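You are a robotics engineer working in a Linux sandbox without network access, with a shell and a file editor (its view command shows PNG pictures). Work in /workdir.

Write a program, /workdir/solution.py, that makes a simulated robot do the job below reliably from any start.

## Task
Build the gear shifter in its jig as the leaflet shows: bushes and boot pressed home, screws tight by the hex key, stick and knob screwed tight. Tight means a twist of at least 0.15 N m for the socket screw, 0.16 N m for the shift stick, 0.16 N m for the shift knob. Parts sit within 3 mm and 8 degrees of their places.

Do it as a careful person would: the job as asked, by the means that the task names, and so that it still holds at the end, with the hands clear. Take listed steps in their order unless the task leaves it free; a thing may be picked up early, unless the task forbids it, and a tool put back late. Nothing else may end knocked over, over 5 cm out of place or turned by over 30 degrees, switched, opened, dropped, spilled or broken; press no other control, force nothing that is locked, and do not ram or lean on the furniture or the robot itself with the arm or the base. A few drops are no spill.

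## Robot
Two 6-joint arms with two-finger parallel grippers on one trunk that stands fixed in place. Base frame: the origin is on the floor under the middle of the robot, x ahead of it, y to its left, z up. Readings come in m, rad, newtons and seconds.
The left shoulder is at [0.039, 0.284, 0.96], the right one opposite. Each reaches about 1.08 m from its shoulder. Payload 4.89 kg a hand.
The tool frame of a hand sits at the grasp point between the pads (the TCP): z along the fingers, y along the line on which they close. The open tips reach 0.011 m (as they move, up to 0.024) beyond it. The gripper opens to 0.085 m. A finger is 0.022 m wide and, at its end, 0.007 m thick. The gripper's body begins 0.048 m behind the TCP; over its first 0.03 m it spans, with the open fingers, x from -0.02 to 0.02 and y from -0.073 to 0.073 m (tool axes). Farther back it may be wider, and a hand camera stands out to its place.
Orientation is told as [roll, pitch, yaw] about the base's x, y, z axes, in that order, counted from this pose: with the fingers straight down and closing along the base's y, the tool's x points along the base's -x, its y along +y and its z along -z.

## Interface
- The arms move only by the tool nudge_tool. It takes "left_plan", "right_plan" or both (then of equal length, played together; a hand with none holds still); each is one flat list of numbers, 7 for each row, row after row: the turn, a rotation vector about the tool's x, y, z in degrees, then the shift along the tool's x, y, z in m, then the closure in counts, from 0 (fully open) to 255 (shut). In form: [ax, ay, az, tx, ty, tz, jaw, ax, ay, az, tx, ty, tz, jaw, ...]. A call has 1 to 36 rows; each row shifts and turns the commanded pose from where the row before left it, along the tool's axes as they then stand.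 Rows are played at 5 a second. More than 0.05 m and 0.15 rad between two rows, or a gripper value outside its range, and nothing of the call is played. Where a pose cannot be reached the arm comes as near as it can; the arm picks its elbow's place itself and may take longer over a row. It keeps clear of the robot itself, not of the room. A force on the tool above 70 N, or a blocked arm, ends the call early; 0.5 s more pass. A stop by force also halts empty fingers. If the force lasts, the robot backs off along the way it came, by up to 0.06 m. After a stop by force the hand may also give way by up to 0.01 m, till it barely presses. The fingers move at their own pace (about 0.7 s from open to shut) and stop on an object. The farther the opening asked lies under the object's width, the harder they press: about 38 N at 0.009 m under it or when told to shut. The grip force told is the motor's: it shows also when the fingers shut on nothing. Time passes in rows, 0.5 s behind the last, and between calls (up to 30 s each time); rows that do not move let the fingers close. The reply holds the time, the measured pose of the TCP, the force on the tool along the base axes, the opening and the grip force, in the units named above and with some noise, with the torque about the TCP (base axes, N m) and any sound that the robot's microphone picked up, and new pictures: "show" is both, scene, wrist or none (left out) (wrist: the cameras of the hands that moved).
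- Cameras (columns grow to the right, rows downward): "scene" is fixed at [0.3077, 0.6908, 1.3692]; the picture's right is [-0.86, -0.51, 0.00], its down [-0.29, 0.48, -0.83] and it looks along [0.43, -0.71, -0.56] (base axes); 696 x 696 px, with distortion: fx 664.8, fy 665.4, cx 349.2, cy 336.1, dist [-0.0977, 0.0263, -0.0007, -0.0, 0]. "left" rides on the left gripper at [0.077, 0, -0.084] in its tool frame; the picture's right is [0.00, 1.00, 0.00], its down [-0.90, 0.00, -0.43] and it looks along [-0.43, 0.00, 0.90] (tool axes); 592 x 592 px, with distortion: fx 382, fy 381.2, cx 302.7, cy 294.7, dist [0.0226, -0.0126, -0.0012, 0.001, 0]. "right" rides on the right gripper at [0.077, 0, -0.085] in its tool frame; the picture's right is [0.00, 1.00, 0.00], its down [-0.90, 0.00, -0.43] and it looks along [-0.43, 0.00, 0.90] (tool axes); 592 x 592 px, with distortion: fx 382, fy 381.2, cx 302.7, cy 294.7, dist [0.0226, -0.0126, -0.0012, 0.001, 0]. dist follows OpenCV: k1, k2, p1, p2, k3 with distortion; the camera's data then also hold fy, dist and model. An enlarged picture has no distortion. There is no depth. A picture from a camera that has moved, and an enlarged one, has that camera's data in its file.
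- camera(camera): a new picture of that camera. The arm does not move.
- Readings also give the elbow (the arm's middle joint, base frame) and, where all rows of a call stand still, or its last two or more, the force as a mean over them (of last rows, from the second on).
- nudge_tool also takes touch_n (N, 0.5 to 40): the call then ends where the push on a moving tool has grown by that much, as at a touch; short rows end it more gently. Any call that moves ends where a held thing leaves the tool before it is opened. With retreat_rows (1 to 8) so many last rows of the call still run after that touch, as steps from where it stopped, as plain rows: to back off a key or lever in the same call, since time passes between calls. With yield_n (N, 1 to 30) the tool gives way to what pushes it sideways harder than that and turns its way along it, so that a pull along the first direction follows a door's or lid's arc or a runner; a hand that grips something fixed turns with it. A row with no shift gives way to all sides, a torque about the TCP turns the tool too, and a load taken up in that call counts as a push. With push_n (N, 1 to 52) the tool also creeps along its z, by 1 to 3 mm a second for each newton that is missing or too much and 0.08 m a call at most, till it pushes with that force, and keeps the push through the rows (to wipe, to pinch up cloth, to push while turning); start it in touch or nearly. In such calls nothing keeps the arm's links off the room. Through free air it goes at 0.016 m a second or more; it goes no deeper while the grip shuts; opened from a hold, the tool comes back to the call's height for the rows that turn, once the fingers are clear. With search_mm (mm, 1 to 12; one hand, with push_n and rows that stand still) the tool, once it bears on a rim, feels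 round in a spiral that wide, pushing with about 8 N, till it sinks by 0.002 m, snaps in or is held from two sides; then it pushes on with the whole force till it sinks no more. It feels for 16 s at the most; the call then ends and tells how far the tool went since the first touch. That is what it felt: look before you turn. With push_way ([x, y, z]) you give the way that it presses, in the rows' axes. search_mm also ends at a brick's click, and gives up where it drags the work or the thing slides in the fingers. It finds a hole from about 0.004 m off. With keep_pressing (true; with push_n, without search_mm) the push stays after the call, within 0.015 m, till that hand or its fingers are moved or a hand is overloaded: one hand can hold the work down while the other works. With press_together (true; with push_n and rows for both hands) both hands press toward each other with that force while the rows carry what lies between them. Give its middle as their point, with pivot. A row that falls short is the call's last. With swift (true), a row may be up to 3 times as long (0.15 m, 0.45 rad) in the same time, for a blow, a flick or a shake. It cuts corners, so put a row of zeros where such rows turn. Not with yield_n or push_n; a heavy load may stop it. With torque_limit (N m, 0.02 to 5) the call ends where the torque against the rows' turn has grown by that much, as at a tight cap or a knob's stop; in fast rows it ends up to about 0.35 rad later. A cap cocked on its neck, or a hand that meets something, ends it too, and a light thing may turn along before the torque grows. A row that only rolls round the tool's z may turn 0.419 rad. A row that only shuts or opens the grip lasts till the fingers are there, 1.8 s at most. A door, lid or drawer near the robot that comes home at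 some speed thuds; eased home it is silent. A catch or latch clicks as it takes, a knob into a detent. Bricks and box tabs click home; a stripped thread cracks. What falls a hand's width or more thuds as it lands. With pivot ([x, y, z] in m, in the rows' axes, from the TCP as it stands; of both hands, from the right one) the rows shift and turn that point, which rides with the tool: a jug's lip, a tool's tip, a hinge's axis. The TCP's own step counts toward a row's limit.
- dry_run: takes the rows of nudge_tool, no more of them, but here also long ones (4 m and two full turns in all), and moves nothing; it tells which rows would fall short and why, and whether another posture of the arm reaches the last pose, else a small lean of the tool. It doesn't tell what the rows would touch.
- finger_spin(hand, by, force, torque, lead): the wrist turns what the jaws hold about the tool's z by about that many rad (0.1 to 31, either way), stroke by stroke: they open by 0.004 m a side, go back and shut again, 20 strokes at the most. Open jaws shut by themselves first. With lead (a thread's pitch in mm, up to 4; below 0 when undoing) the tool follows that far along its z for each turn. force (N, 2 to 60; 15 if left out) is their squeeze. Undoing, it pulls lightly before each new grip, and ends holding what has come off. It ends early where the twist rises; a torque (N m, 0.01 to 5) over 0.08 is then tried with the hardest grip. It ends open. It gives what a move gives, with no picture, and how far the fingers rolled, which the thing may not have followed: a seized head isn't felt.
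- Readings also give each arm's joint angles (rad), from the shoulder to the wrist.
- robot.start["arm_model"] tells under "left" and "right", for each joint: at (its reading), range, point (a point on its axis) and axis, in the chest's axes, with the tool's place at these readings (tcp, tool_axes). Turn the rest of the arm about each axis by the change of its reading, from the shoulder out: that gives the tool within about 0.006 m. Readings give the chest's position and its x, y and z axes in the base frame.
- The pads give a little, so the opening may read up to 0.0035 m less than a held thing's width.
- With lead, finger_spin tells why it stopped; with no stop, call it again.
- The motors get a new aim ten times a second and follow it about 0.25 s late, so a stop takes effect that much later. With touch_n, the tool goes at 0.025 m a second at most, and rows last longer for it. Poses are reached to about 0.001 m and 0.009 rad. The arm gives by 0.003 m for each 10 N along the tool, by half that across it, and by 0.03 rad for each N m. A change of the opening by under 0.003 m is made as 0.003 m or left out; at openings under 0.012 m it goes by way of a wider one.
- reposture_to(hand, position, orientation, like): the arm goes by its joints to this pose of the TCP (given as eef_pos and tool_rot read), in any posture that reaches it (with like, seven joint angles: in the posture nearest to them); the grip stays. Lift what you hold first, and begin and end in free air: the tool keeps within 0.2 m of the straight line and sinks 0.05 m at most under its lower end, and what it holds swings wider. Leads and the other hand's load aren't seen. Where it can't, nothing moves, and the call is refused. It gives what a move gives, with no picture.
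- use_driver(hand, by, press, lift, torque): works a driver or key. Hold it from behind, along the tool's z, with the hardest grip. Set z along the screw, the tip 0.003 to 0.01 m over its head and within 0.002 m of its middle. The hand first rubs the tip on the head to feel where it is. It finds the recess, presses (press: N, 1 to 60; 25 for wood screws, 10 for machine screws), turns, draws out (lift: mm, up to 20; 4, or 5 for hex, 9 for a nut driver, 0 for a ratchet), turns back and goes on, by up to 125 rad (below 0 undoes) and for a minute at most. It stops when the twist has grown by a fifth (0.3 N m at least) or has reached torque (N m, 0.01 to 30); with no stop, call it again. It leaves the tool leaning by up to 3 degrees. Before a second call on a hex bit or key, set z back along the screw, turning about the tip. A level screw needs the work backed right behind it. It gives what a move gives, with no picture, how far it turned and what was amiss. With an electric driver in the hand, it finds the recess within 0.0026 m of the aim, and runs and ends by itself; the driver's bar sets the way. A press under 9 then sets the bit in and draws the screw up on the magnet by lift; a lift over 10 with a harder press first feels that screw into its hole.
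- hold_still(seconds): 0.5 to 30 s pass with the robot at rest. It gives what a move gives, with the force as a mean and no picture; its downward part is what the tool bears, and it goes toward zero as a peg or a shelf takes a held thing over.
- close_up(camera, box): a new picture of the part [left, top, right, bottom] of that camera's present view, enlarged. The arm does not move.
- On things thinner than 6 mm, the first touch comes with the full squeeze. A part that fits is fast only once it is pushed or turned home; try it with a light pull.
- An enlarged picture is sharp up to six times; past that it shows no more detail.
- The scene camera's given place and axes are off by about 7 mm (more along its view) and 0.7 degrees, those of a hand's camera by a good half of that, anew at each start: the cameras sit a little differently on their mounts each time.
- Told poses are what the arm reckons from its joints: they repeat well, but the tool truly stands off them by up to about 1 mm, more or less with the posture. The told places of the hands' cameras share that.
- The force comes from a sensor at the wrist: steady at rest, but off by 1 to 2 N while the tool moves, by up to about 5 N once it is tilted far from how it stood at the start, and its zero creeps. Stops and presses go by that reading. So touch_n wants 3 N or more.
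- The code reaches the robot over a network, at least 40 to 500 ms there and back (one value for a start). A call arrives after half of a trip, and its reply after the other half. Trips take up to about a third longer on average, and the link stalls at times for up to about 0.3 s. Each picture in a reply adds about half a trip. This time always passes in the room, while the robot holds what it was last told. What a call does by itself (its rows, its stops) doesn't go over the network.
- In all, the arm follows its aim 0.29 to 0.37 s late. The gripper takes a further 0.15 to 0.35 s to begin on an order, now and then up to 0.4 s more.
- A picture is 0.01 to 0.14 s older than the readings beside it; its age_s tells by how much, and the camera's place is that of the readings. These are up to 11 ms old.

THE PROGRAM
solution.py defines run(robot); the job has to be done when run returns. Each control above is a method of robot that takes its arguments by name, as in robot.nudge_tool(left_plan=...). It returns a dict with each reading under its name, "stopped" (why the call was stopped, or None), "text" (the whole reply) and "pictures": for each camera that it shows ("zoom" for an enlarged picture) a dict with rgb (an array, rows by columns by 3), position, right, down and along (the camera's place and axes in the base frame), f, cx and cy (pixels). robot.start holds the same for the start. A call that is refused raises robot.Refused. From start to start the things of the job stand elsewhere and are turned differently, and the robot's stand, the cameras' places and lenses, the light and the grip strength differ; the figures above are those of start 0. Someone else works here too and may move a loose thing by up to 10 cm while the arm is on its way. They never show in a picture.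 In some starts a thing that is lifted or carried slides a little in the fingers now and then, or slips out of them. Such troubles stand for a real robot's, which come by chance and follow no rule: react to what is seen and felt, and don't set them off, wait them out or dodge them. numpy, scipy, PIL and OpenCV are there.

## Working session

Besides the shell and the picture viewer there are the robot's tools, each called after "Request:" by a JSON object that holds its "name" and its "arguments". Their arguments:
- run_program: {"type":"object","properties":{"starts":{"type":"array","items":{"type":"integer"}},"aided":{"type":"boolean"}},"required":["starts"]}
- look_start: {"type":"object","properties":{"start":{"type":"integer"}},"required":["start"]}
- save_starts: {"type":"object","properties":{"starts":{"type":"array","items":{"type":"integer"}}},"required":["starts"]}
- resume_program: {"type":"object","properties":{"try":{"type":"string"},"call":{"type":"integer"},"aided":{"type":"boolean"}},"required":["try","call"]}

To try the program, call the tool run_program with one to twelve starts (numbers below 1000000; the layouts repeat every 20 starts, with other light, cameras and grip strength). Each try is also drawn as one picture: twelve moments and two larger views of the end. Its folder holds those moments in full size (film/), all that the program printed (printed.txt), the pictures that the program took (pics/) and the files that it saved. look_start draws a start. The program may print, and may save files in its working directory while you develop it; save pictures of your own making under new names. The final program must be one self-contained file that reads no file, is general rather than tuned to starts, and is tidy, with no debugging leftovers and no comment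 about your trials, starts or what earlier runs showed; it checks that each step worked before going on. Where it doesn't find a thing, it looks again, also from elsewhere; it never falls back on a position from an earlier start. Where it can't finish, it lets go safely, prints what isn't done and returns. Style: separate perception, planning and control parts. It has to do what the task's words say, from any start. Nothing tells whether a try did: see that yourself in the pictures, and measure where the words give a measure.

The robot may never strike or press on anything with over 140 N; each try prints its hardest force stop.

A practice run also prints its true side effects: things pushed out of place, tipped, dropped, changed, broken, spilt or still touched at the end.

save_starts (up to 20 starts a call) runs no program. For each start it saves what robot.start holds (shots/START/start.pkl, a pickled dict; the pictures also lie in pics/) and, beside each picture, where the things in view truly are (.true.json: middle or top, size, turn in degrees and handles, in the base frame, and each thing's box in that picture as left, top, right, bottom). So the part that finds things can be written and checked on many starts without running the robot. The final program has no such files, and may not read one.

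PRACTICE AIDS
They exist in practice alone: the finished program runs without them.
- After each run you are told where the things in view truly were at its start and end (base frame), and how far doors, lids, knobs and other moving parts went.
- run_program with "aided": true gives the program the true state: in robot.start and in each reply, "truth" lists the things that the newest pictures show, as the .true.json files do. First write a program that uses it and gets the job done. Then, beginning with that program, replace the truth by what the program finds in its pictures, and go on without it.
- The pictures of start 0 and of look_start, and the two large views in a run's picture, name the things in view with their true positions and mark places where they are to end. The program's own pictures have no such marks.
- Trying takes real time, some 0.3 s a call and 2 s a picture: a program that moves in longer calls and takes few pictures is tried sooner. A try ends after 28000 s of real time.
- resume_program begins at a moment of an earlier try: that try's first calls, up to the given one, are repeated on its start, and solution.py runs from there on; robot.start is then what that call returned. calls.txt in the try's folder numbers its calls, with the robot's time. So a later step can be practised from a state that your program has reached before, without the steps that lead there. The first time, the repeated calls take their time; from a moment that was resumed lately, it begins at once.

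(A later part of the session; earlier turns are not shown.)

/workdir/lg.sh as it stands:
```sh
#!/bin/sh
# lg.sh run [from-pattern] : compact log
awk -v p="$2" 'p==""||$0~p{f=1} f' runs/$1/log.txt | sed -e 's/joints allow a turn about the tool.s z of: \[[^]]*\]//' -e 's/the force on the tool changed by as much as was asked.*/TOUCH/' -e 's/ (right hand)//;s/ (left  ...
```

```bash
cd /workdir && ls && W=220 ./lg.sh 015_start7 | tail -40
```

```text
__pycache__
base.pkl
build.sh
core.py
dev.py
devlib.py
dv.py
jigs.py
lg.sh
m1.py
m2.py
m3.py
m4.py
m5.py
m6.py
meas.py
montage.py
pics
runs
shots
showtruth.py
solution.py
src
src_old1
start0
t1.py
t10.py
t11.py
t12.py
t13.py
t2.py
t3.py
t4.py
t5.py
t6.py
t7.py
t8.py
t9.py
view
 plan boot left 1.4 w42 gap6.0 [-0. -6. -10.]
 #263 t702.1 R 26r j193 -> [420.3 -459.6 1078. ] [0.4 -0.1 0.2] F[0.2 0.1 -0.7] T[0. 0.03 -0.01] o20.8 g0 
 #264 t708.5 L 26r j0 -> [926.5 171.3 824.7] [0.1 -6. -10.2] F[0.8 -0.2 -0.2] T[0.03 0.13 0. ] o85.2 g0 
 #265 close_up left
 fit boot 0.77 (926.6 172.7 739.7 | -0.0 -0.0 0.0) moved [0.12 0.01 -0.34]
 plan boot left 1.4 w42 gap6.0 [-0. -6. -10.]
 #266 t711.2 L 4r j95 -> [924.5 172.6 794.7] [0.1 -6. -10.2] F[0.9 -0.2 0.3] T[0.02 0.15 0. ] o53.2 g0 
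 #267 t713.8 L 8r j95 {'touch_n': 8} -> [924.8 172.5 764.9] [0.1 -6. -10.2] F[0.6 0.1 -0.2] T[-0.02 0.11 0. ] o53.2 g0 
 #268 t716.3 L 2r j165 -> [924.7 172.6 765.3] [0.1 -6. -9.7] F[0.5 0.5 2.7] T[-0.04 0.15 -0.02] o32.9 g10 
 #269 t718.2 L 2r j95 -> [924.6 172.8 764.3] [0.1 -6. -9.7] F[0.7 0. -0.3] T[0.02 0.12 -0.02] o53.2 g0 
 #270 t720.2 L 5r j95 -> [924.7 172.7 794.3] [0.1 -6. -9.7] F[0.8 0.2 -0.6] T[-0.03 0.14 0.01] o53.2 g0 
Traceback (most recent call last):
 File "solution.py", line 7, in run
 try: go(robot)
 ~~^^^^^^^
 File "solution.py", line 18, in go
 arm,boot,rel=bring(STEPS[-3])
 ~~~~~^^^^^^^^^^^
 File "solution.py", line 12, in bring
 thing=b.spare(step.kind); arm=job.fetch(thing,job.planner_for(thing,step,jig))
 ~~~~~~~~~^^^^^^^^^^^^^^^^^^^^^^^^^^^^^^^^^^^^^^^
 File "/workdir/core.py", line 1736, in fetch
 raise Lost(thing, "could not be gripped")
core.Lost: the boot could not be gripped
```

```bash
cd /workdir && cat src/60_job.py
```

```text
# ======================================================================================
# The job
# ======================================================================================


class Step(NamedTuple):
    """Where a thing belongs, in its carrier's axes, and how far above that it begins to enter."""
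    kind: str
    seat: np.ndarray
    entry: float
    slide: float = 0.0    # it is let go so far up, and slides the rest of the way down the lever

    @property
    def rise(self):
        return self.entry - self.slide + HOVER

    def goals(self, carrier):
        return turned_goals(self.kind, shifted(carrier.pose @ self.seat, self.slide * UP))


def leaflet_step(kind, z, entry, places=((0, 0),), slide=0):
    """The steps for the parts of a kind, from the places of their feet in the jig's axes, in mm."""
    return [Step(kind, upright(np.array([x, y, z]) * MM), entry * MM, slide * MM) for x, y in places]


STEPS = (leaflet_step("pin", -10, 10, PIN_PLACES) + leaflet_step("bush", -32.5, 11, BUSH_PLACES)
         + leaflet_step("cup", -5, 5) + leaflet_step("lever", -21.4, 31) + leaflet_step("cap", 10, 70)
         + leaflet_step("ring", 24.5, 55, slide=19) + leaflet_step("collar", 0, 80) + leaflet_step("plate", 31, 49)
         + leaflet_step("screw", 0, 39, SCREW_PLACES)
         + leaflet_step("boot", 39, 41) + leaflet_step("stick", 78, 3) + leaflet_step("knob", 150, 3))

SCREW_PITCH = 1.25 * MM
SCREW_TRAVEL = 6 * MM
SOCKET_DEPTH = 4.5 * MM
SCREW_TORQUE = 0.35
WALL_X = 1.08
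SURVEY_PLACES = (("left", 0.76, 0.10), ("left", 0.76, 0.36), ("right", 0.76, -0.38), ("right", 0.76, -0.12))
RESTING_SLACK = (3, 3, 0.3, 0.05, 0.05, 4)
STOCK_SLACK = (1, 1, 0.3, 0.5, 0.5, 3)
LOOSE_SLACK = (6, 6, 6, 6, 6, 6)
SURE_SCORE = 0.45
SEEN_SUPPORT = 0.35
HOVER = 7 * MM
SEAT_TOLERANCE = 1.5 * MM
ATTEMPTS = 5
STRAIN_STEP = 4 * DEG


def box_round(thing, margin):
    corners = apply(thing.pose, thing.shape.corners)
    return box_corners(*zip(corners.min(0) - (margin, margin, 0), corners.max(0) + (margin, margin, 0)))


class Bench:
    """What is known of the things on the bench."""

    def __init__(self):
        self.things, self.jig, self.holder = [], None, None
        self.keep_outs = [Thing("wall", upright((WALL_X, 0, BENCH_HEIGHT)))]

    def others(self, *without):
        return [thing for top in self.things for thing in top.family() if thing not in without]

    def obstacles(self, *without):
        return self.others(*without) + self.keep_outs

    def fixtures(self):
        """What stays on the bench to the end."""
        return [thing for thing in self.things if thing.kind not in GRIPS] + self.keep_outs

    def spare(self, kind):
        """A thing of this kind that is not built in yet; one that lies about comes first."""
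        things = [thing for thing in self.others() if thing.kind == kind and thing.carrier is not self.jig]
        return min(things, key=lambda thing: thing.carrier is not None, default=None)

    def forget(self, thing):
        thing.ride_on(None)
        if thing in self.things:
            self.things.remove(thing)

    def enter(self, thing, carrier=None):
        """Notes that a thing is on this carrier, or by itself."""
        self.forget(thing)
        thing.ride_on(carrier)
        if carrier is None:
            self.things.append(thing)


class Eyes:
    """Moves the hands' cameras to where they see what is asked for."""

    def __init__(self, arms, bench):
        self.arms, self.bench = arms, bench

    def overview(self, shift=(0, 0)):
        """Pictures of the whole bench from above."""
        views = []
        for side, *place in SURVEY_PLACES:
            arm = self.arms[side]
            arm.asked = FULL_OPENING
            arm.travel(within_reach(side, tool_pose((*np.add(place, shift), 1.12), (0, 2 * DEG, 0))), rest=1)
            views.append(arm.look())
        return views

    def survey(self):
        """Finds everything on the bench, and how the cameras sit on their mounts."""
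        bench = self.bench
        bench.keep_outs.append(Thing("clutter", upright((0.9, 0, BENCH_HEIGHT))))
        views = self.overview()
        bench.things += filter(None, [detect_leaflet(views)])
        bench.jig = self.pick_out("jig", views)
        bench.holder = self.pick_out("holder", views)
        for side in ("right", "left"):
            self.calibrate(self.arms[side])
        for view in views:
            view.correction = self.arms[view.hand].correction
        bench.forget(bench.holder)
        bench.holder = self.pick_out("holder", views)
        doubtful = []
        for kind in LOOSE_KINDS:
            finds = detect(views, kind, bench.others())
            if finds and finds[0][0] > SURE_SCORE and kind != "lever":
                bench.enter(finds[0][1])
            else:
                doubtful.append(kind)
        for kind in doubtful:
            self.find(kind, views)
        bench.keep_outs.pop()

    def pick_out(self, kind, views):
        """Finds one of the big things in the overview, or else in a new one from elsewhere."""
        for shift in (None, (-0.05, 0.06), (0.04, -0.06)):
            finds = detect(views if shift is None else self.overview(shift), kind, self.bench.others())
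            if finds and finds[0][0] > SEEN_SUPPORT:
                self.bench.enter(finds[0][1])
                return finds[0][1]
        raise Trouble(f"the {kind} can't be found")

    def calibrate(self, arm):
        """Finds how a hand's camera sits on its mount, from pictures of the jig from several sides."""
        jig, views = self.bench.jig, []
        for pose in viewpoints(arm.side, jig.pose[:3, 3], 0.22, self.bench.obstacles(), 5):
            arm.travel(pose)
            views.append(arm.close_up(apply(jig.pose, box_corners((-85, 85), (-45, 45), (-22, 0)) * MM)))
        arm.correction = calibrated(views, jig, self.bench.others())

    def arm_for(self, point):
        """The arm that has a point nearer, or the one that is out anyway if it makes little difference."""
        def effort(arm):
            return np.linalg.norm(point - SHOULDERS[arm.side]) + 0.15 * np.linalg.norm(point - arm.pose[:3, 3])

        return min(self.arms.values(), key=effort)

    def views_round(self, point, distance, count, box=None, slant=0.0):
        """Pictures of a place from several sides, one after the other; enlarged to a box if one is given."""
        arm = self.arm_for(point)
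        arm.asked = FULL_OPENING
        for pose in viewpoints(arm.side, point, distance, self.bench.obstacles(), count, slant):
            arm.travel(pose)
            yield arm.look() if box is None else arm.close_up(box)

    def find(self, kind, views=None, near=None):
        """Searches a thing that may rest in any way: in these views or near a place, then all over the bench."""
        def pictures():
            yield views or list(self.views_round(near, 0.32, 2))
            for shift in ((0, 0), (-0.06, 0.07), (0.05, -0.07)):
                yield self.overview(shift)

        for views in pictures():
            known = self.bench.others()
            finds = detect(views, kind, known) + detect(views, kind, known, SHAPES[kind].toppled_poses)
            for score, thing in sorted(finds, key=lambda find: -find[0])[:3]:
                if score > 0.2 and self.inspect(thing):
                    return thing
        raise Trouble(f"the {kind} can't be found")

    def inspect(self, thing):
        """Looks at what seems to be a thing from several sides. Notes it and returns True if it is one."""
        bench, views = self.bench, []
        bench.enter(thing)
        standing = tilt_of(thing.pose) < 20 * DEG
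        slant = 45 * DEG if standing and thing.kind == "lever" else 0.0
        for view in self.views_round(thing.middle, 0.22, 3, box_round(thing, 25 * MM), slant):
            views.append(view)
            if len(views) == 1 and home_in(view, thing, 15 * MM, 12 * DEG, bench.others()) < 0.25:
                bench.forget(thing)
                return False
        refine(views, thing, RESTING_SLACK if standing else LOOSE_SLACK, bench.others(), spreads=(24, 16, 10, 6, 4, 2.5, 1.5))
        if thing.kind == "lever":
            fit_tang(views, thing, bench.others())
        if refine(views, thing, (0.3,) * 6, bench.others(), spreads=(1.5, 1)) < SEEN_SUPPORT:
            bench.forget(thing)
        return thing in bench.things

    def sight(self, arm, thing):
        """Takes a close look at a thing from where the hand is. Tells whether it is there."""
        others, known = self.bench.others(), thing.pose
        view = arm.close_up(box_round(thing, 30 * MM if thing.carrier else 15 * MM))
        if thing.carrier:
            home_in(view, thing.carrier, 8 * MM, 1.5 * DEG, others)
            refine([view], thing.carrier, (3, 3, 0.3, 0.05, 0.05, 1), others)
            home_in(view, thing, 2 * MM, 5 * DEG, others)
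            return refine([view], thing, STOCK_SLACK, others) > SEEN_SUPPORT
        if thing.kind == "lever":
            search(view, thing, [known], 3 * MM, others)
            support = refine([view], thing, (2, 2, 0.3, 0.05, 0.05, 0.5), others)
        else:
            home_in(view, thing, 12 * MM, 6 * DEG, others)
            support = refine([view], thing, RESTING_SLACK, others)
        if support < SEEN_SUPPORT:
            thing.pose = known
        return support >= SEEN_SUPPORT

    def refit(self, view, carrier):
        """Corrects the pose of the jig or the holder for the small errors of the arm in its present posture."""
        level = upright((*carrier.pose[:2, 3], BENCH_HEIGHT - carrier.shape.corners[:, 2].min()), yaw_of(carrier.pose))
        refine([view], carrier, (1, 1, 0.4, 0.1, 0.1, 0.3), self.bench.others(), expected=level)

    def sight_load(self, arm, carrier, point):
        """Looks how the held thing sits in the fingers, and where the carrier is that it is to go into."""
        thing, others = arm.load, self.bench.others()
        surroundings = point + box_corners((-30, 30), (-30, 30), (0,)) * MM
        if thing.kind == "key":
            view = arm.close_up(np.vstack([surroundings, apply(thing.pose, 40 * MM * UP)]))
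            fit_key_tip(view, thing, arm.pose, others)
        else:
            view = arm.close_up(np.vstack([surroundings, box_round(thing, 5 * MM)]))
            fit_in_hand(view, thing, arm.pose, others)
        arm.hold = inverse(arm.pose) @ thing.pose
        if carrier:
            self.refit(view, carrier)
        return view

    def height_over(self, arm, thing, seat, highest):
        """How far above this seat a thing is seen; None if it isn't seen there at all."""
        pose = thing.pose
        height, score = fit_height(arm.close_up(box_round(thing, 20 * MM)), thing, seat, highest, self.bench.others())
        thing.pose = pose
        return height if score > 0.2 else None


class Builder:
    """Does the steps of the leaflet, checks each, and does over what went wrong."""

    def __init__(self, robot):
        self.bench = Bench()
        self.arms = {side: Arm(robot, side, self.bench) for side in SHOULDERS}
        self.arms["left"].partner, self.arms["right"].partner = self.arms["right"], self.arms["left"]
        self.eyes = Eyes(self.arms, self.bench)
        self.key_home = Step("key", upright(np.array(dict(HOLDER_STOCK)["key"]) * MM), 30 * MM)

    def persist(self, action, *arguments):
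        """Does an action. Where a thing gets lost on the way, finds it and begins the action again."""
        for _ in range(ATTEMPTS):
            try:
                return action(*arguments)
            except Lost as mishap:
                print(f"{mishap}; looking for it")
                self.bench.forget(mishap.thing)
                self.eyes.find(mishap.thing.kind, near=mishap.thing.middle * (1, 1, 0) + BENCH_HEIGHT * UP)
        raise Trouble("things keep getting lost")

    # ---- Picking up

    def fetch(self, thing, planner):
        """Picks a thing up in the way that planner(obstacles, sides) finds. Returns the arm."""
        plan = planner(self.bench.obstacles(thing), tuple(SHOULDERS))
        arm = self.arms[plan.side]
        arm.asked = FULL_OPENING
        arm.travel(within_reach(plan.side, shifted(plan.pick, LOOK_RISE * UP)))
        known = thing.pose
        if not self.eyes.sight(arm, thing):
            raise Lost(thing, "is not where it was")
        plan = (planner(self.bench.obstacles(thing), (plan.side,))
                or plan._replace(pick=thing.pose @ inverse(known) @ plan.pick))
        opening = arm.asked = min((plan.grip.width + 2 * plan.gap) * MM, FULL_OPENING)
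        above = apply(thing.pose, thing.shape.corners)[:, 2].max() - plan.pick[2, 3] + 30 * MM
        arm.travel(within_reach(plan.side, shifted(plan.pick, above * UP)), rest=0)
        arm.feel_to(plan.pick, 5 * MM)
        if np.linalg.norm(arm.pose[:3, 3] - plan.pick[:3, 3]) > 2.5 * MM or not arm.seize(thing, plan.grip):
            arm.move_jaws(opening)
            arm.rise(above)
            raise Lost(thing, "could not be gripped")
        lift, self.origin = lift_for(thing), thing.local
        self.bench.enter(thing)
        arm.rise(lift)
        aside = sidestep(arm.pose, arm.skin(), self.bench.obstacles(thing))
        if not np.allclose(aside, arm.pose):
            arm.slide(aside)
        return arm

    def make_room(self, thing, planner, extra=()):
        """Moves the thing, or a loose one next to it, until the planner finds a way past all and the extra things."""
        bench = self.bench
        for _ in range(4):
            if planner(bench.obstacles(thing) + list(extra), tuple(SHOULDERS)):
                return
            neighbours = [other for other in bench.things if other.kind in GRIPS and other is not thing
                          and np.linalg.norm(other.middle - thing.middle) < 0.16]
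            for mover in [thing] + sorted(neighbours, key=lambda other: np.linalg.norm(other.middle - thing.middle)):
                goals = plan_relay(mover, bench.obstacles(mover))
                if goals is not None and (mover is thing or plan_relay(thing, bench.obstacles(thing, mover)) is not None):
                    self.relay(mover, goals)
                    break
            else:
                break
        raise Trouble(f"the {thing.kind} lies out of the fingers' reach")

    def relay(self, thing, goals):
        """Sets a thing down on the bench, from where it can be taken in a better way."""
        arm = self.fetch(thing, lambda others, sides: plan_transfer(thing, goals, RELAY_RISE, others, sides))
        goal = self.hover(arm, goals, RELAY_RISE, None)
        self.lower(arm, goal)
        arm.release()
        thing.pose = shifted(thing.pose, (goal[2, 3] - thing.pose[2, 3]) * UP)
        arm.rise(30 * MM)
        if not self.eyes.inspect(thing):
            raise Lost(thing, "did not stay where it was put")

    # ---- Putting in

    def hover(self, arm, goals, rise, carrier):
        """Brings the held thing over the best of the goals and looks. Returns that goal as it then is."""
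        base, tools = np.eye(4) if carrier is None else carrier.pose, goals @ inverse(arm.hold)
        costs = Relief(self.bench.obstacles(arm.load), goals[0][:3, 3]).costs(arm.side, tools, arm.grip.skin(3.5), rise)
        best = (costs if np.isfinite(costs.min()) else posture(arm.side, tools).stretch).argmin()
        arm.travel(shifted(tools[best], rise * UP))
        self.eyes.sight_load(arm, carrier, goals[best][:3, 3] + (rise - HOVER) * UP)
        return goals[best] if carrier is None else carrier.pose @ inverse(base) @ goals[best]

    def lower(self, arm, goal):
        """Lets the held thing down onto a goal until it bears. Returns how far above the goal it is."""
        tool = goal @ inverse(arm.hold)
        arm.slide(shifted(tool, (arm.pose[2, 3] - tool[2, 3] - 2 * MM) * UP))
        arm.feel_to(shifted(tool, -3 * MM * UP))
        return arm.load.pose[2, 3] - goal[2, 3]

    def work_in(self, arm, goal):
        """Feels for the way in with a thing that bears on a rim. Returns how far above the goal it ends."""
        thing, before = arm.load, arm.load.pose[2, 3]
        if thing.kind == "lever":
            for angle in np.array([-12, 24, -42, 60, -30]) * DEG:
                arm.swing(arm.pose, thing.pose[:3, 3], angle, push_n=5, torque_limit=0.15)
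                if thing.pose[2, 3] < before - 2 * MM:
                    break
        if thing.pose[2, 3] > before - 2 * MM:
            arm.play([], rest=5, push_n=10, search_mm=3)
        arm.feel_to(shifted(arm.pose, (goal[2, 3] - thing.pose[2, 3] - 3 * MM) * UP))
        return thing.pose[2, 3] - goal[2, 3]

    def insert(self, arm, step, carrier):
        """Brings the held thing down into its seat, and keeps hold of it."""
        for _ in range(3):
            goal = self.hover(arm, step.goals(carrier), step.rise, carrier)
            height = self.lower(arm, goal)
            for _ in range(2):
                if height > SEAT_TOLERANCE:
                    height = self.work_in(arm, goal)
            if height <= SEAT_TOLERANCE:
                return
            arm.rise(step.rise - height)
        raise Trouble(f"the {step.kind} doesn't go in")

    def let_go(self, arm, step, carrier):
        """Leaves the held thing in its seat, and looks whether it stays there."""
        thing, seat = arm.load, carrier.pose @ step.seat
        arm.release()
        spin = wrap(yaw_of(thing.pose) - yaw_of(seat), thing.shape.period or 2 * np.pi)
        thing.pose = upright(seat[:3, 3], yaw_of(seat) + spin * (not thing.shape.period))
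        self.bench.enter(thing, carrier)
        arm.rise(30 * MM)
        height = self.eyes.height_over(arm, thing, thing.pose, step.entry + HOVER)
        print("seen height", step.kind, height)

    def planner_for(self, thing, step, carrier):
        return lambda others, sides: plan_transfer(thing, step.goals(carrier), step.rise, others, sides)

    def mount(self, step, carrier):
        """Fetches a thing and seats it. Returns the arm and the thing."""
        thing = self.bench.spare(step.kind)
        planner = self.planner_for(thing, step, carrier)
        self.make_room(thing, planner)
        arm = self.fetch(thing, planner)
        self.insert(arm, step, carrier)
        self.let_go(arm, step, carrier)
        return arm, thing

    def prepare(self):
        """Moves the loose parts that the growing shifter would hem in, while they can still be taken."""
        built = []
        for step in STEPS:
            thing, jig = self.bench.spare(step.kind), self.bench.jig
            planner = self.planner_for(thing, step, jig)
            if step.kind in LOOSE_KINDS and not planner(built + self.bench.fixtures(), tuple(SHOULDERS)):
                self.make_room(thing, planner, built)
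            built.append(Thing(step.kind, jig.pose @ step.seat))

    def press(self, arm, thing, height, opening, force):
        """Presses down with the fingertips on a thing, at this height over its foot. Returns how far it is off its seat."""
        point = apply(thing.pose, height * UP)
        pose = plan_press(arm.side, point, opening, self.bench.obstacles(thing))
        arm.move_jaws(opening)
        arm.travel(shifted(pose, 12 * MM * UP), rest=0)
        arm.feel_to(shifted(pose, -4 * MM * UP), 2 * MM)
        print("press touch", (arm.pose[2, 3] - pose[2, 3]) / MM)
        for f in force:
            arm.play([], rest=8, push_n=f)
            print("press", f, (arm.pose[2, 3] - pose[2, 3]) / MM)
        arm.rise(30 * MM)

    # ---- The screws

    def aim_key(self, arm, screw):
        """Holds the key over a screw and looks at both. Returns the screw's top and the stroke for it."""
        for look in (True, False):
            top = apply(screw.pose, screw.shape.height * UP)
            relief = Relief(self.bench.obstacles(arm.load), top)
            stroke = plan_stroke(arm.side, upright(top) @ inverse(arm.hold), top, arm.grip.skin(0), relief, KEY_STROKES)
            if not np.isfinite(stroke.cost):
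                raise Trouble("a screw is out of the key's reach")
            if look:
                arm.travel(shifted(stroke.start, 14 * MM * UP))
                view = self.eyes.sight_load(arm, self.bench.jig, top)
                refine([view], screw, (0.5, 0.5, 0.05, 0.3, 0.3, 0.3), self.bench.others())
        return top, stroke

    def set_key(self, arm, start, top, turned):
        """Lifts the key out of the socket, takes it back by the angle that it was turned, and lowers it in again."""
        over = shifted(start, 3.5 * MM * UP)
        raised = turned_about(over, top, -UP * turned)
        poses = leg(arm.side, arm.pose, shifted(arm.pose, (over[2, 3] - arm.pose[2, 3]) * UP), 5 * MM, 0.1)
        poses += arc(raised, top, -turned) + [over]
        arm.play(poses + [shifted(over, -depth * MM * UP) for depth in (2.5, 5, 7.5, 9)])

    def strain(self, arm, point, room, torque):
        """Turns on in small steps, by so much at most. Tells whether the twist has reached this torque."""
        while room > 0:
            arm.swing(arm.pose @ arm.lead, point, STRAIN_STEP, rest=3)
            room -= STRAIN_STEP
            if arm.twist_about(point) >= torque:
                return True
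        return False

    def drive(self, arm, screw):
        """Runs a screw down and tightens it with the key that the arm holds."""
        key, lowest = arm.load, -SCREW_TRAVEL + screw.shape.height
        top, stroke = self.aim_key(arm, screw)
        misses, nudge = 0, np.zeros(3)
        for _ in range(40):
            top = apply(screw.pose, screw.shape.height * UP)
            opening = shifted(stroke.start, top - (stroke.start @ arm.hold)[:3, 3])
            first = yaw_of(opening @ arm.hold)
            skip = (first - yaw_of(screw.pose) + 5 * DEG) % (60 * DEG) - 5 * DEG
            start = shifted(turned_about(opening, top, -UP * skip), nudge)
            self.set_key(arm, start, top, wrap(first - skip - yaw_of(key.pose)))
            entered = key.pose[2, 3] < top[2] - SOCKET_DEPTH / 2
            print("key", entered, ((key.pose[:3, 3] - top) / MM).round(1), (nudge / MM).round(1), round(screw.local[2, 3] / MM, 1))
            if entered:
                nudge += 0.5 * (key.pose[:3, 3] - top - nudge) * (1, 1, 0)
            free = arm.swing(arm.pose, top, stroke.angle - skip, push_n=6, torque_limit=0.2)
            tight = not free and self.strain(arm, top, stroke.angle - wrap(first - yaw_of(key.pose)) + 5 * DEG, SCREW_TORQUE)
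            turned = wrap(first - skip - yaw_of(key.pose))
            sunk = min(SCREW_PITCH * turned / (2 * np.pi), screw.local[2, 3] + SCREW_TRAVEL)
            screw.pose = shifted(turned_about(screw.pose, top, -UP * turned), -sunk * UP)
            if not free:
                arm.swing(arm.pose, top, -2 * DEG, rest=1)
            if tight:
                arm.rise(20 * MM, 4 * MM)
                return
            misses = 0 if key.pose[2, 3] < top[2] - SOCKET_DEPTH / 2 else misses + 1
            if misses % 2 == 0 and misses:
                arm.rise(12 * MM, 4 * MM)
                top, stroke = self.aim_key(arm, screw)
                nudge = ring_points(0.5 * MM * (misses > 2), 0, 5)[misses % 5]
        raise Trouble("a screw doesn't get tight")

    def tighten_screws(self, loose):
        """Takes the key, tightens the loose screws one by one, and puts the key back."""
        bench = self.bench
        key = bench.spare("key")
        if key.carrier is None:
            self.mount(self.key_home, bench.holder)
        if loose:
            arm = self.fetch(key, lambda others, sides: plan_key_grasp(key, loose, others, sides))
            self.key_home = Step("key", upright(self.key_home.seat[:3, 3], yaw_of(self.origin)), self.key_home.entry)
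            while loose:
                self.drive(arm, loose[0])
                loose.pop(0)
            self.insert(arm, self.key_home, bench.holder)
            self.let_go(arm, self.key_home, bench.holder)
```

```bash
cd /workdir && cat src/50_control.py; cat solution.py
```

```text
# ======================================================================================
# Control
# ======================================================================================

JAW_OPENINGS = np.array([0, 8.3, 18.4, 35.2, 52.5, 68.5, 85.1]) * MM
JAW_COUNTS = (255, 230, 200, 150, 100, 50, 0)
GIVE_PER_NEWTON = 0.4 * MM
GIVE_PER_TORQUE = 0.03
TOUCH_FORCE = 8
TURN_STEP = 7.5 * DEG
PARKING = {"left": (0.42, 0.46, 1.08), "right": (0.42, -0.46, 1.08)}


class Lost(Trouble):
    """A thing is not where it was thought to be."""

    def __init__(self, thing, how):
        super().__init__(f"the {thing.kind} {how}")
        self.thing = thing


def capped(vector, length):
    return vector * min(1.0, length / max(np.linalg.norm(vector), 1e-12))


class Arm:
    """One arm with its gripper and camera. Poses are in the frame in which its camera's place is told."""

    def __init__(self, robot, side, bench):
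        self.robot, self.side, self.bench, self.partner = robot, side, bench, None
        self.shift, self.twist, self.correction = np.zeros(3), np.eye(3), np.eye(4)
        self.lead = np.eye(4)    # from the measured pose to the commanded one
        self.asked, self.load, self.grip, self.hold = FULL_OPENING, None, None, None
        self.note(robot.start)
        self.lens = {key: robot.start["pictures"][side][key] for key in ("f", "cx", "cy")}
        self.picture_size = len(robot.start["pictures"][side]["rgb"])
        self.view_of(robot.start["pictures"][side])

    def note(self, reply):
        self.told = tool_pose(reply[self.side + "_eef_pos"], reply[self.side + "_tool_rot"])
        self.force = np.array(reply[self.side + "_contact_force"], float)
        self.torque = np.array(reply[self.side + "_wrist_torque"], float)
        self.opening, self.stopped = float(reply[self.side + "_opening"]), reply.get("stopped")
        self.carry_load()

    def carry_load(self):
        if self.load is not None:
            self.load.pose = self.pose @ self.hold

    @property
    def pose(self):
        return make_pose(self.told[:3, 3] + self.shift, self.twist @ self.told[:3, :3])

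    def view_of(self, picture):
        view = View(picture, self.correction, self.side, self.opening)
        self.shift, self.twist = view.tool[:3, 3] - self.told[:3, 3], view.tool[:3, :3] @ self.told[:3, :3].T
        self.carry_load()
        return view

    def look(self):
        return self.view_of(self.robot.camera(camera=self.side)["pictures"][self.side])

    def close_up(self, points):
        """An enlarged picture that takes in these points."""
        local = apply(inverse(self.pose @ CAMERA_MOUNT @ self.correction), points)
        pixels = self.lens["f"] * local[:, :2] / np.maximum(local[:, 2:], 0.01) + (self.lens["cx"], self.lens["cy"])
        low, high = (np.clip(bound, 0, self.picture_size) for bound in (pixels.min(0), pixels.max(0)))
        size = int(np.clip((high - low).max(), 100, self.picture_size))
        left, top = np.clip((low + high - size) / 2, 0, self.picture_size - size).astype(int).tolist()
        reply = self.robot.close_up(camera=self.side, box=[left, top, left + size, top + size])
        return self.view_of(reply["pictures"]["zoom"])

    def play(self, poses, rest=0, **options):
        """Moves through the poses, then stands for so many rows. Tells whether nothing stopped it."""
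        jaw = int(round(np.interp(self.asked, JAW_OPENINGS, JAW_COUNTS)))
        rows, aim = [], self.pose @ self.lead
        for pose in poses:
            step, aim = inverse(aim) @ pose, pose
            rows.append([*(turn_vector(step[:3, :3]) / DEG), *step[:3, 3], jaw])
        rows += [[0] * 6 + [jaw]] * max(rest, not rows)
        if "push_n" in options:
            options["push_way"] = (-self.pose[2, :3]).tolist()
        for first in range(0, len(rows), 36):
            plan = np.ravel(rows[first:first + 36]).astype(float).tolist()
            self.note(self.robot.nudge_tool(**{self.side + "_plan": plan}, **options))
            if self.stopped:
                break
        self.note_lead(aim, "push_n" in options)
        self.check_load()
        return not self.stopped

    def note_lead(self, aim, pushed):
        """Rows count from the commanded pose, off which friction and loads keep the tool."""
        if pushed:
            aim = shifted(aim, (self.pose[2, 3] - aim[2, 3] - GIVE_PER_NEWTON * self.force[2]) * UP)
        lead = np.eye(4) if self.stopped else inverse(self.pose) @ aim
        farthest = 0.7 * MM + GIVE_PER_NEWTON * max(np.linalg.norm(self.force) - 1.5, 0)
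        widest = 0.006 + GIVE_PER_TORQUE * np.linalg.norm(self.torque)
        self.lead = make_pose(capped(0.8 * lead[:3, 3], farthest), turn(capped(0.8 * turn_vector(lead[:3, :3]), widest)))

    def check_load(self):
        if self.load is not None and self.opening < (self.grip.width - 5.5) * MM:
            thing, self.load = self.load, None
            raise Lost(thing, "slipped out of the fingers")

    def slide(self, pose, step=0.01, rest=0, **options):
        """Goes straight to a pose."""
        return self.play(leg(self.side, self.pose, pose, step, 0.1), rest, **options)

    def rise(self, height, step=8 * MM):
        return self.slide(shifted(self.pose, height * UP), step)

    def feel_to(self, pose, step=3 * MM):
        """Goes gently towards a pose. Tells whether it touched something on the way."""
        return not self.slide(pose, step, touch_n=TOUCH_FORCE)

    def swing(self, pose, point, angle, rest=0, **options):
        """Turns clockwise by an angle about the vertical through a point, from this pose on."""
        return self.play(arc(pose, point, angle), rest, **options)

    def twist_about(self, point):
        """The torque with which the hand turns something clockwise about the vertical through a point."""
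        return (self.torque + np.cross(self.pose[:3, 3] - point, self.force))[2]

    def skin(self):
        """Points all over the hand and what it holds."""
        skin = gripper_skin(round(max(self.opening, self.asked) / MM))
        return skin if self.load is None else np.vstack([skin, apply(self.hold, self.load.shape.corners)])

    def go_over(self, pose, rest=0):
        step = 0.04 if self.load is None else 0.03
        route = plan_route(self.side, self.pose, pose, self.skin(), self.bench.obstacles(self.load), step)
        if not self.play(route, rest):
            raise Trouble(f"the {self.side} arm was stopped on its way")

    def travel(self, pose, rest=2):
        """Goes to a pose over the things on the bench, with the other arm out of the way."""
        self.partner.park()
        self.go_over(pose, rest)

    def park(self):
        place = tool_pose(PARKING[self.side], (0, 0, 0))
        if np.linalg.norm(self.pose[:3, 3] - place[:3, 3]) > 0.02:
            self.go_over(place)

    def move_jaws(self, opening):
        self.asked = float(np.clip(opening, 0, FULL_OPENING))
        self.play([], rest=2)

    def seize(self, thing, grip):
        """Shuts the fingers on a thing. Tells whether they met it as they should."""
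        self.move_jaws((grip.width - 12) * MM)
        if not -4 < self.opening / MM - grip.width < 2:
            return False
        self.load, self.grip, self.hold = thing, grip, centred(grip, inverse(self.pose) @ thing.pose)
        self.carry_load()
        return True

    def release(self, gap=4 * MM):
        self.load = None
        self.move_jaws(self.opening + 2 * gap)


def arc(pose, point, angle):
    """The rows' poses for a clockwise turn about the vertical through a point."""
    count = int(np.ceil(abs(angle) / TURN_STEP - 1e-6))
    return [turned_about(pose, point, -UP * part) for part in np.linspace(0, angle, count + 1)[1:]]


import sys, os; sys.path.insert(0,'/workdir')
import dev, core as C, numpy as np, traceback
from core import *
from dv import fmt
def run(robot):
    robot=dev.start(robot)
    try: go(robot)
    except Exception: traceback.print_exc(file=sys.stdout)
def go(robot):
    job=dev.load('/workdir/runs/014_start7/s13_screw.pkl',robot); b=job.bench; jig=b.jig
    def bring(step):
        thing=b.spare(step.kind); arm=job.fetch(thing,job.planner_for(thing,step,jig))
        goal=job.hover(arm,step.goals(jig),step.rise,jig)
        job.lower(arm,shifted(goal,-(0 if step.kind=='boot' else 12)*MM*UP))
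        rel=lambda: fmt(inverse(jig.pose)@thing.pose)
        print('touch',step.kind,rel())
        return arm,thing,rel
    arm,boot,rel=bring(STEPS[-3])
    for f in (8,12,16):
        arm.play([],rest=6,push_n=f); print('push',f,rel())
    job.let_go(arm,STEPS[-3],jig)
    job.press(arm,boot,25*MM,17*MM,(10,20,30,40,10))
    job.eyes.height_over(arm,boot,boot.pose,0.02)
    dev.save(job,'boot')
    for step in STEPS[-2:]:
        arm,thing,rel=bring(step)
        c=thing.pose[:3,3]; grip=arm.grip
        arm.swing(arm.pose,c,60*DEG,push_n=4,torque_limit=0.2); print('first',rel())
        arm.release(5*MM); b.enter(thing,jig); arm.rise(30*MM)
        arm.close_up(box_round(thing,30*MM))
        side,stroke=plan_twirl(thing,grip,b.obstacles(thing)); arm=job.arms[side]
        print(side,stroke.angle/DEG,np.degrees(tool_angles(stroke.start)))
        arm.asked=(grip.width+10)*MM
        start=stroke.start; arm.travel(shifted(start,50*MM*UP)); arm.feel_to(start,5*MM)
        for n in range(24):
            arm.seize(thing,grip); z0=arm.pose[2,3]; y0=yaw_of(arm.pose)
            free=arm.swing(arm.pose,c,stroke.angle,push_n=3,torque_limit=0.12)
            print('stroke',n,round((arm.pose[2,3]-z0)/MM,2),rel())
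            if not free:
                for k in range(12):
                    arm.swing(arm.pose@arm.lead,c,3*DEG,rest=3); print('twist %.3f'%arm.twist_about(c))
            turned=(y0-yaw_of(arm.pose)+0.3)%(2*np.pi)-0.3
            arm.release(5*MM)
            if not free: break
            start=shifted(start,(arm.pose[2,3]-start[2,3]+0.5*MM)*UP)
            arm.play(arc(turned_about(start,c,-UP*turned),c,-turned))
        arm.rise(40*MM); arm.close_up(box_round(thing,30*MM))
        print([(t['name'],t['centre']) for t in robot.truth if 'stick' in t['name'] or 'knob' in t['name'] or 'boot' in t['name']])
        dev.save(job,step.kind)
```

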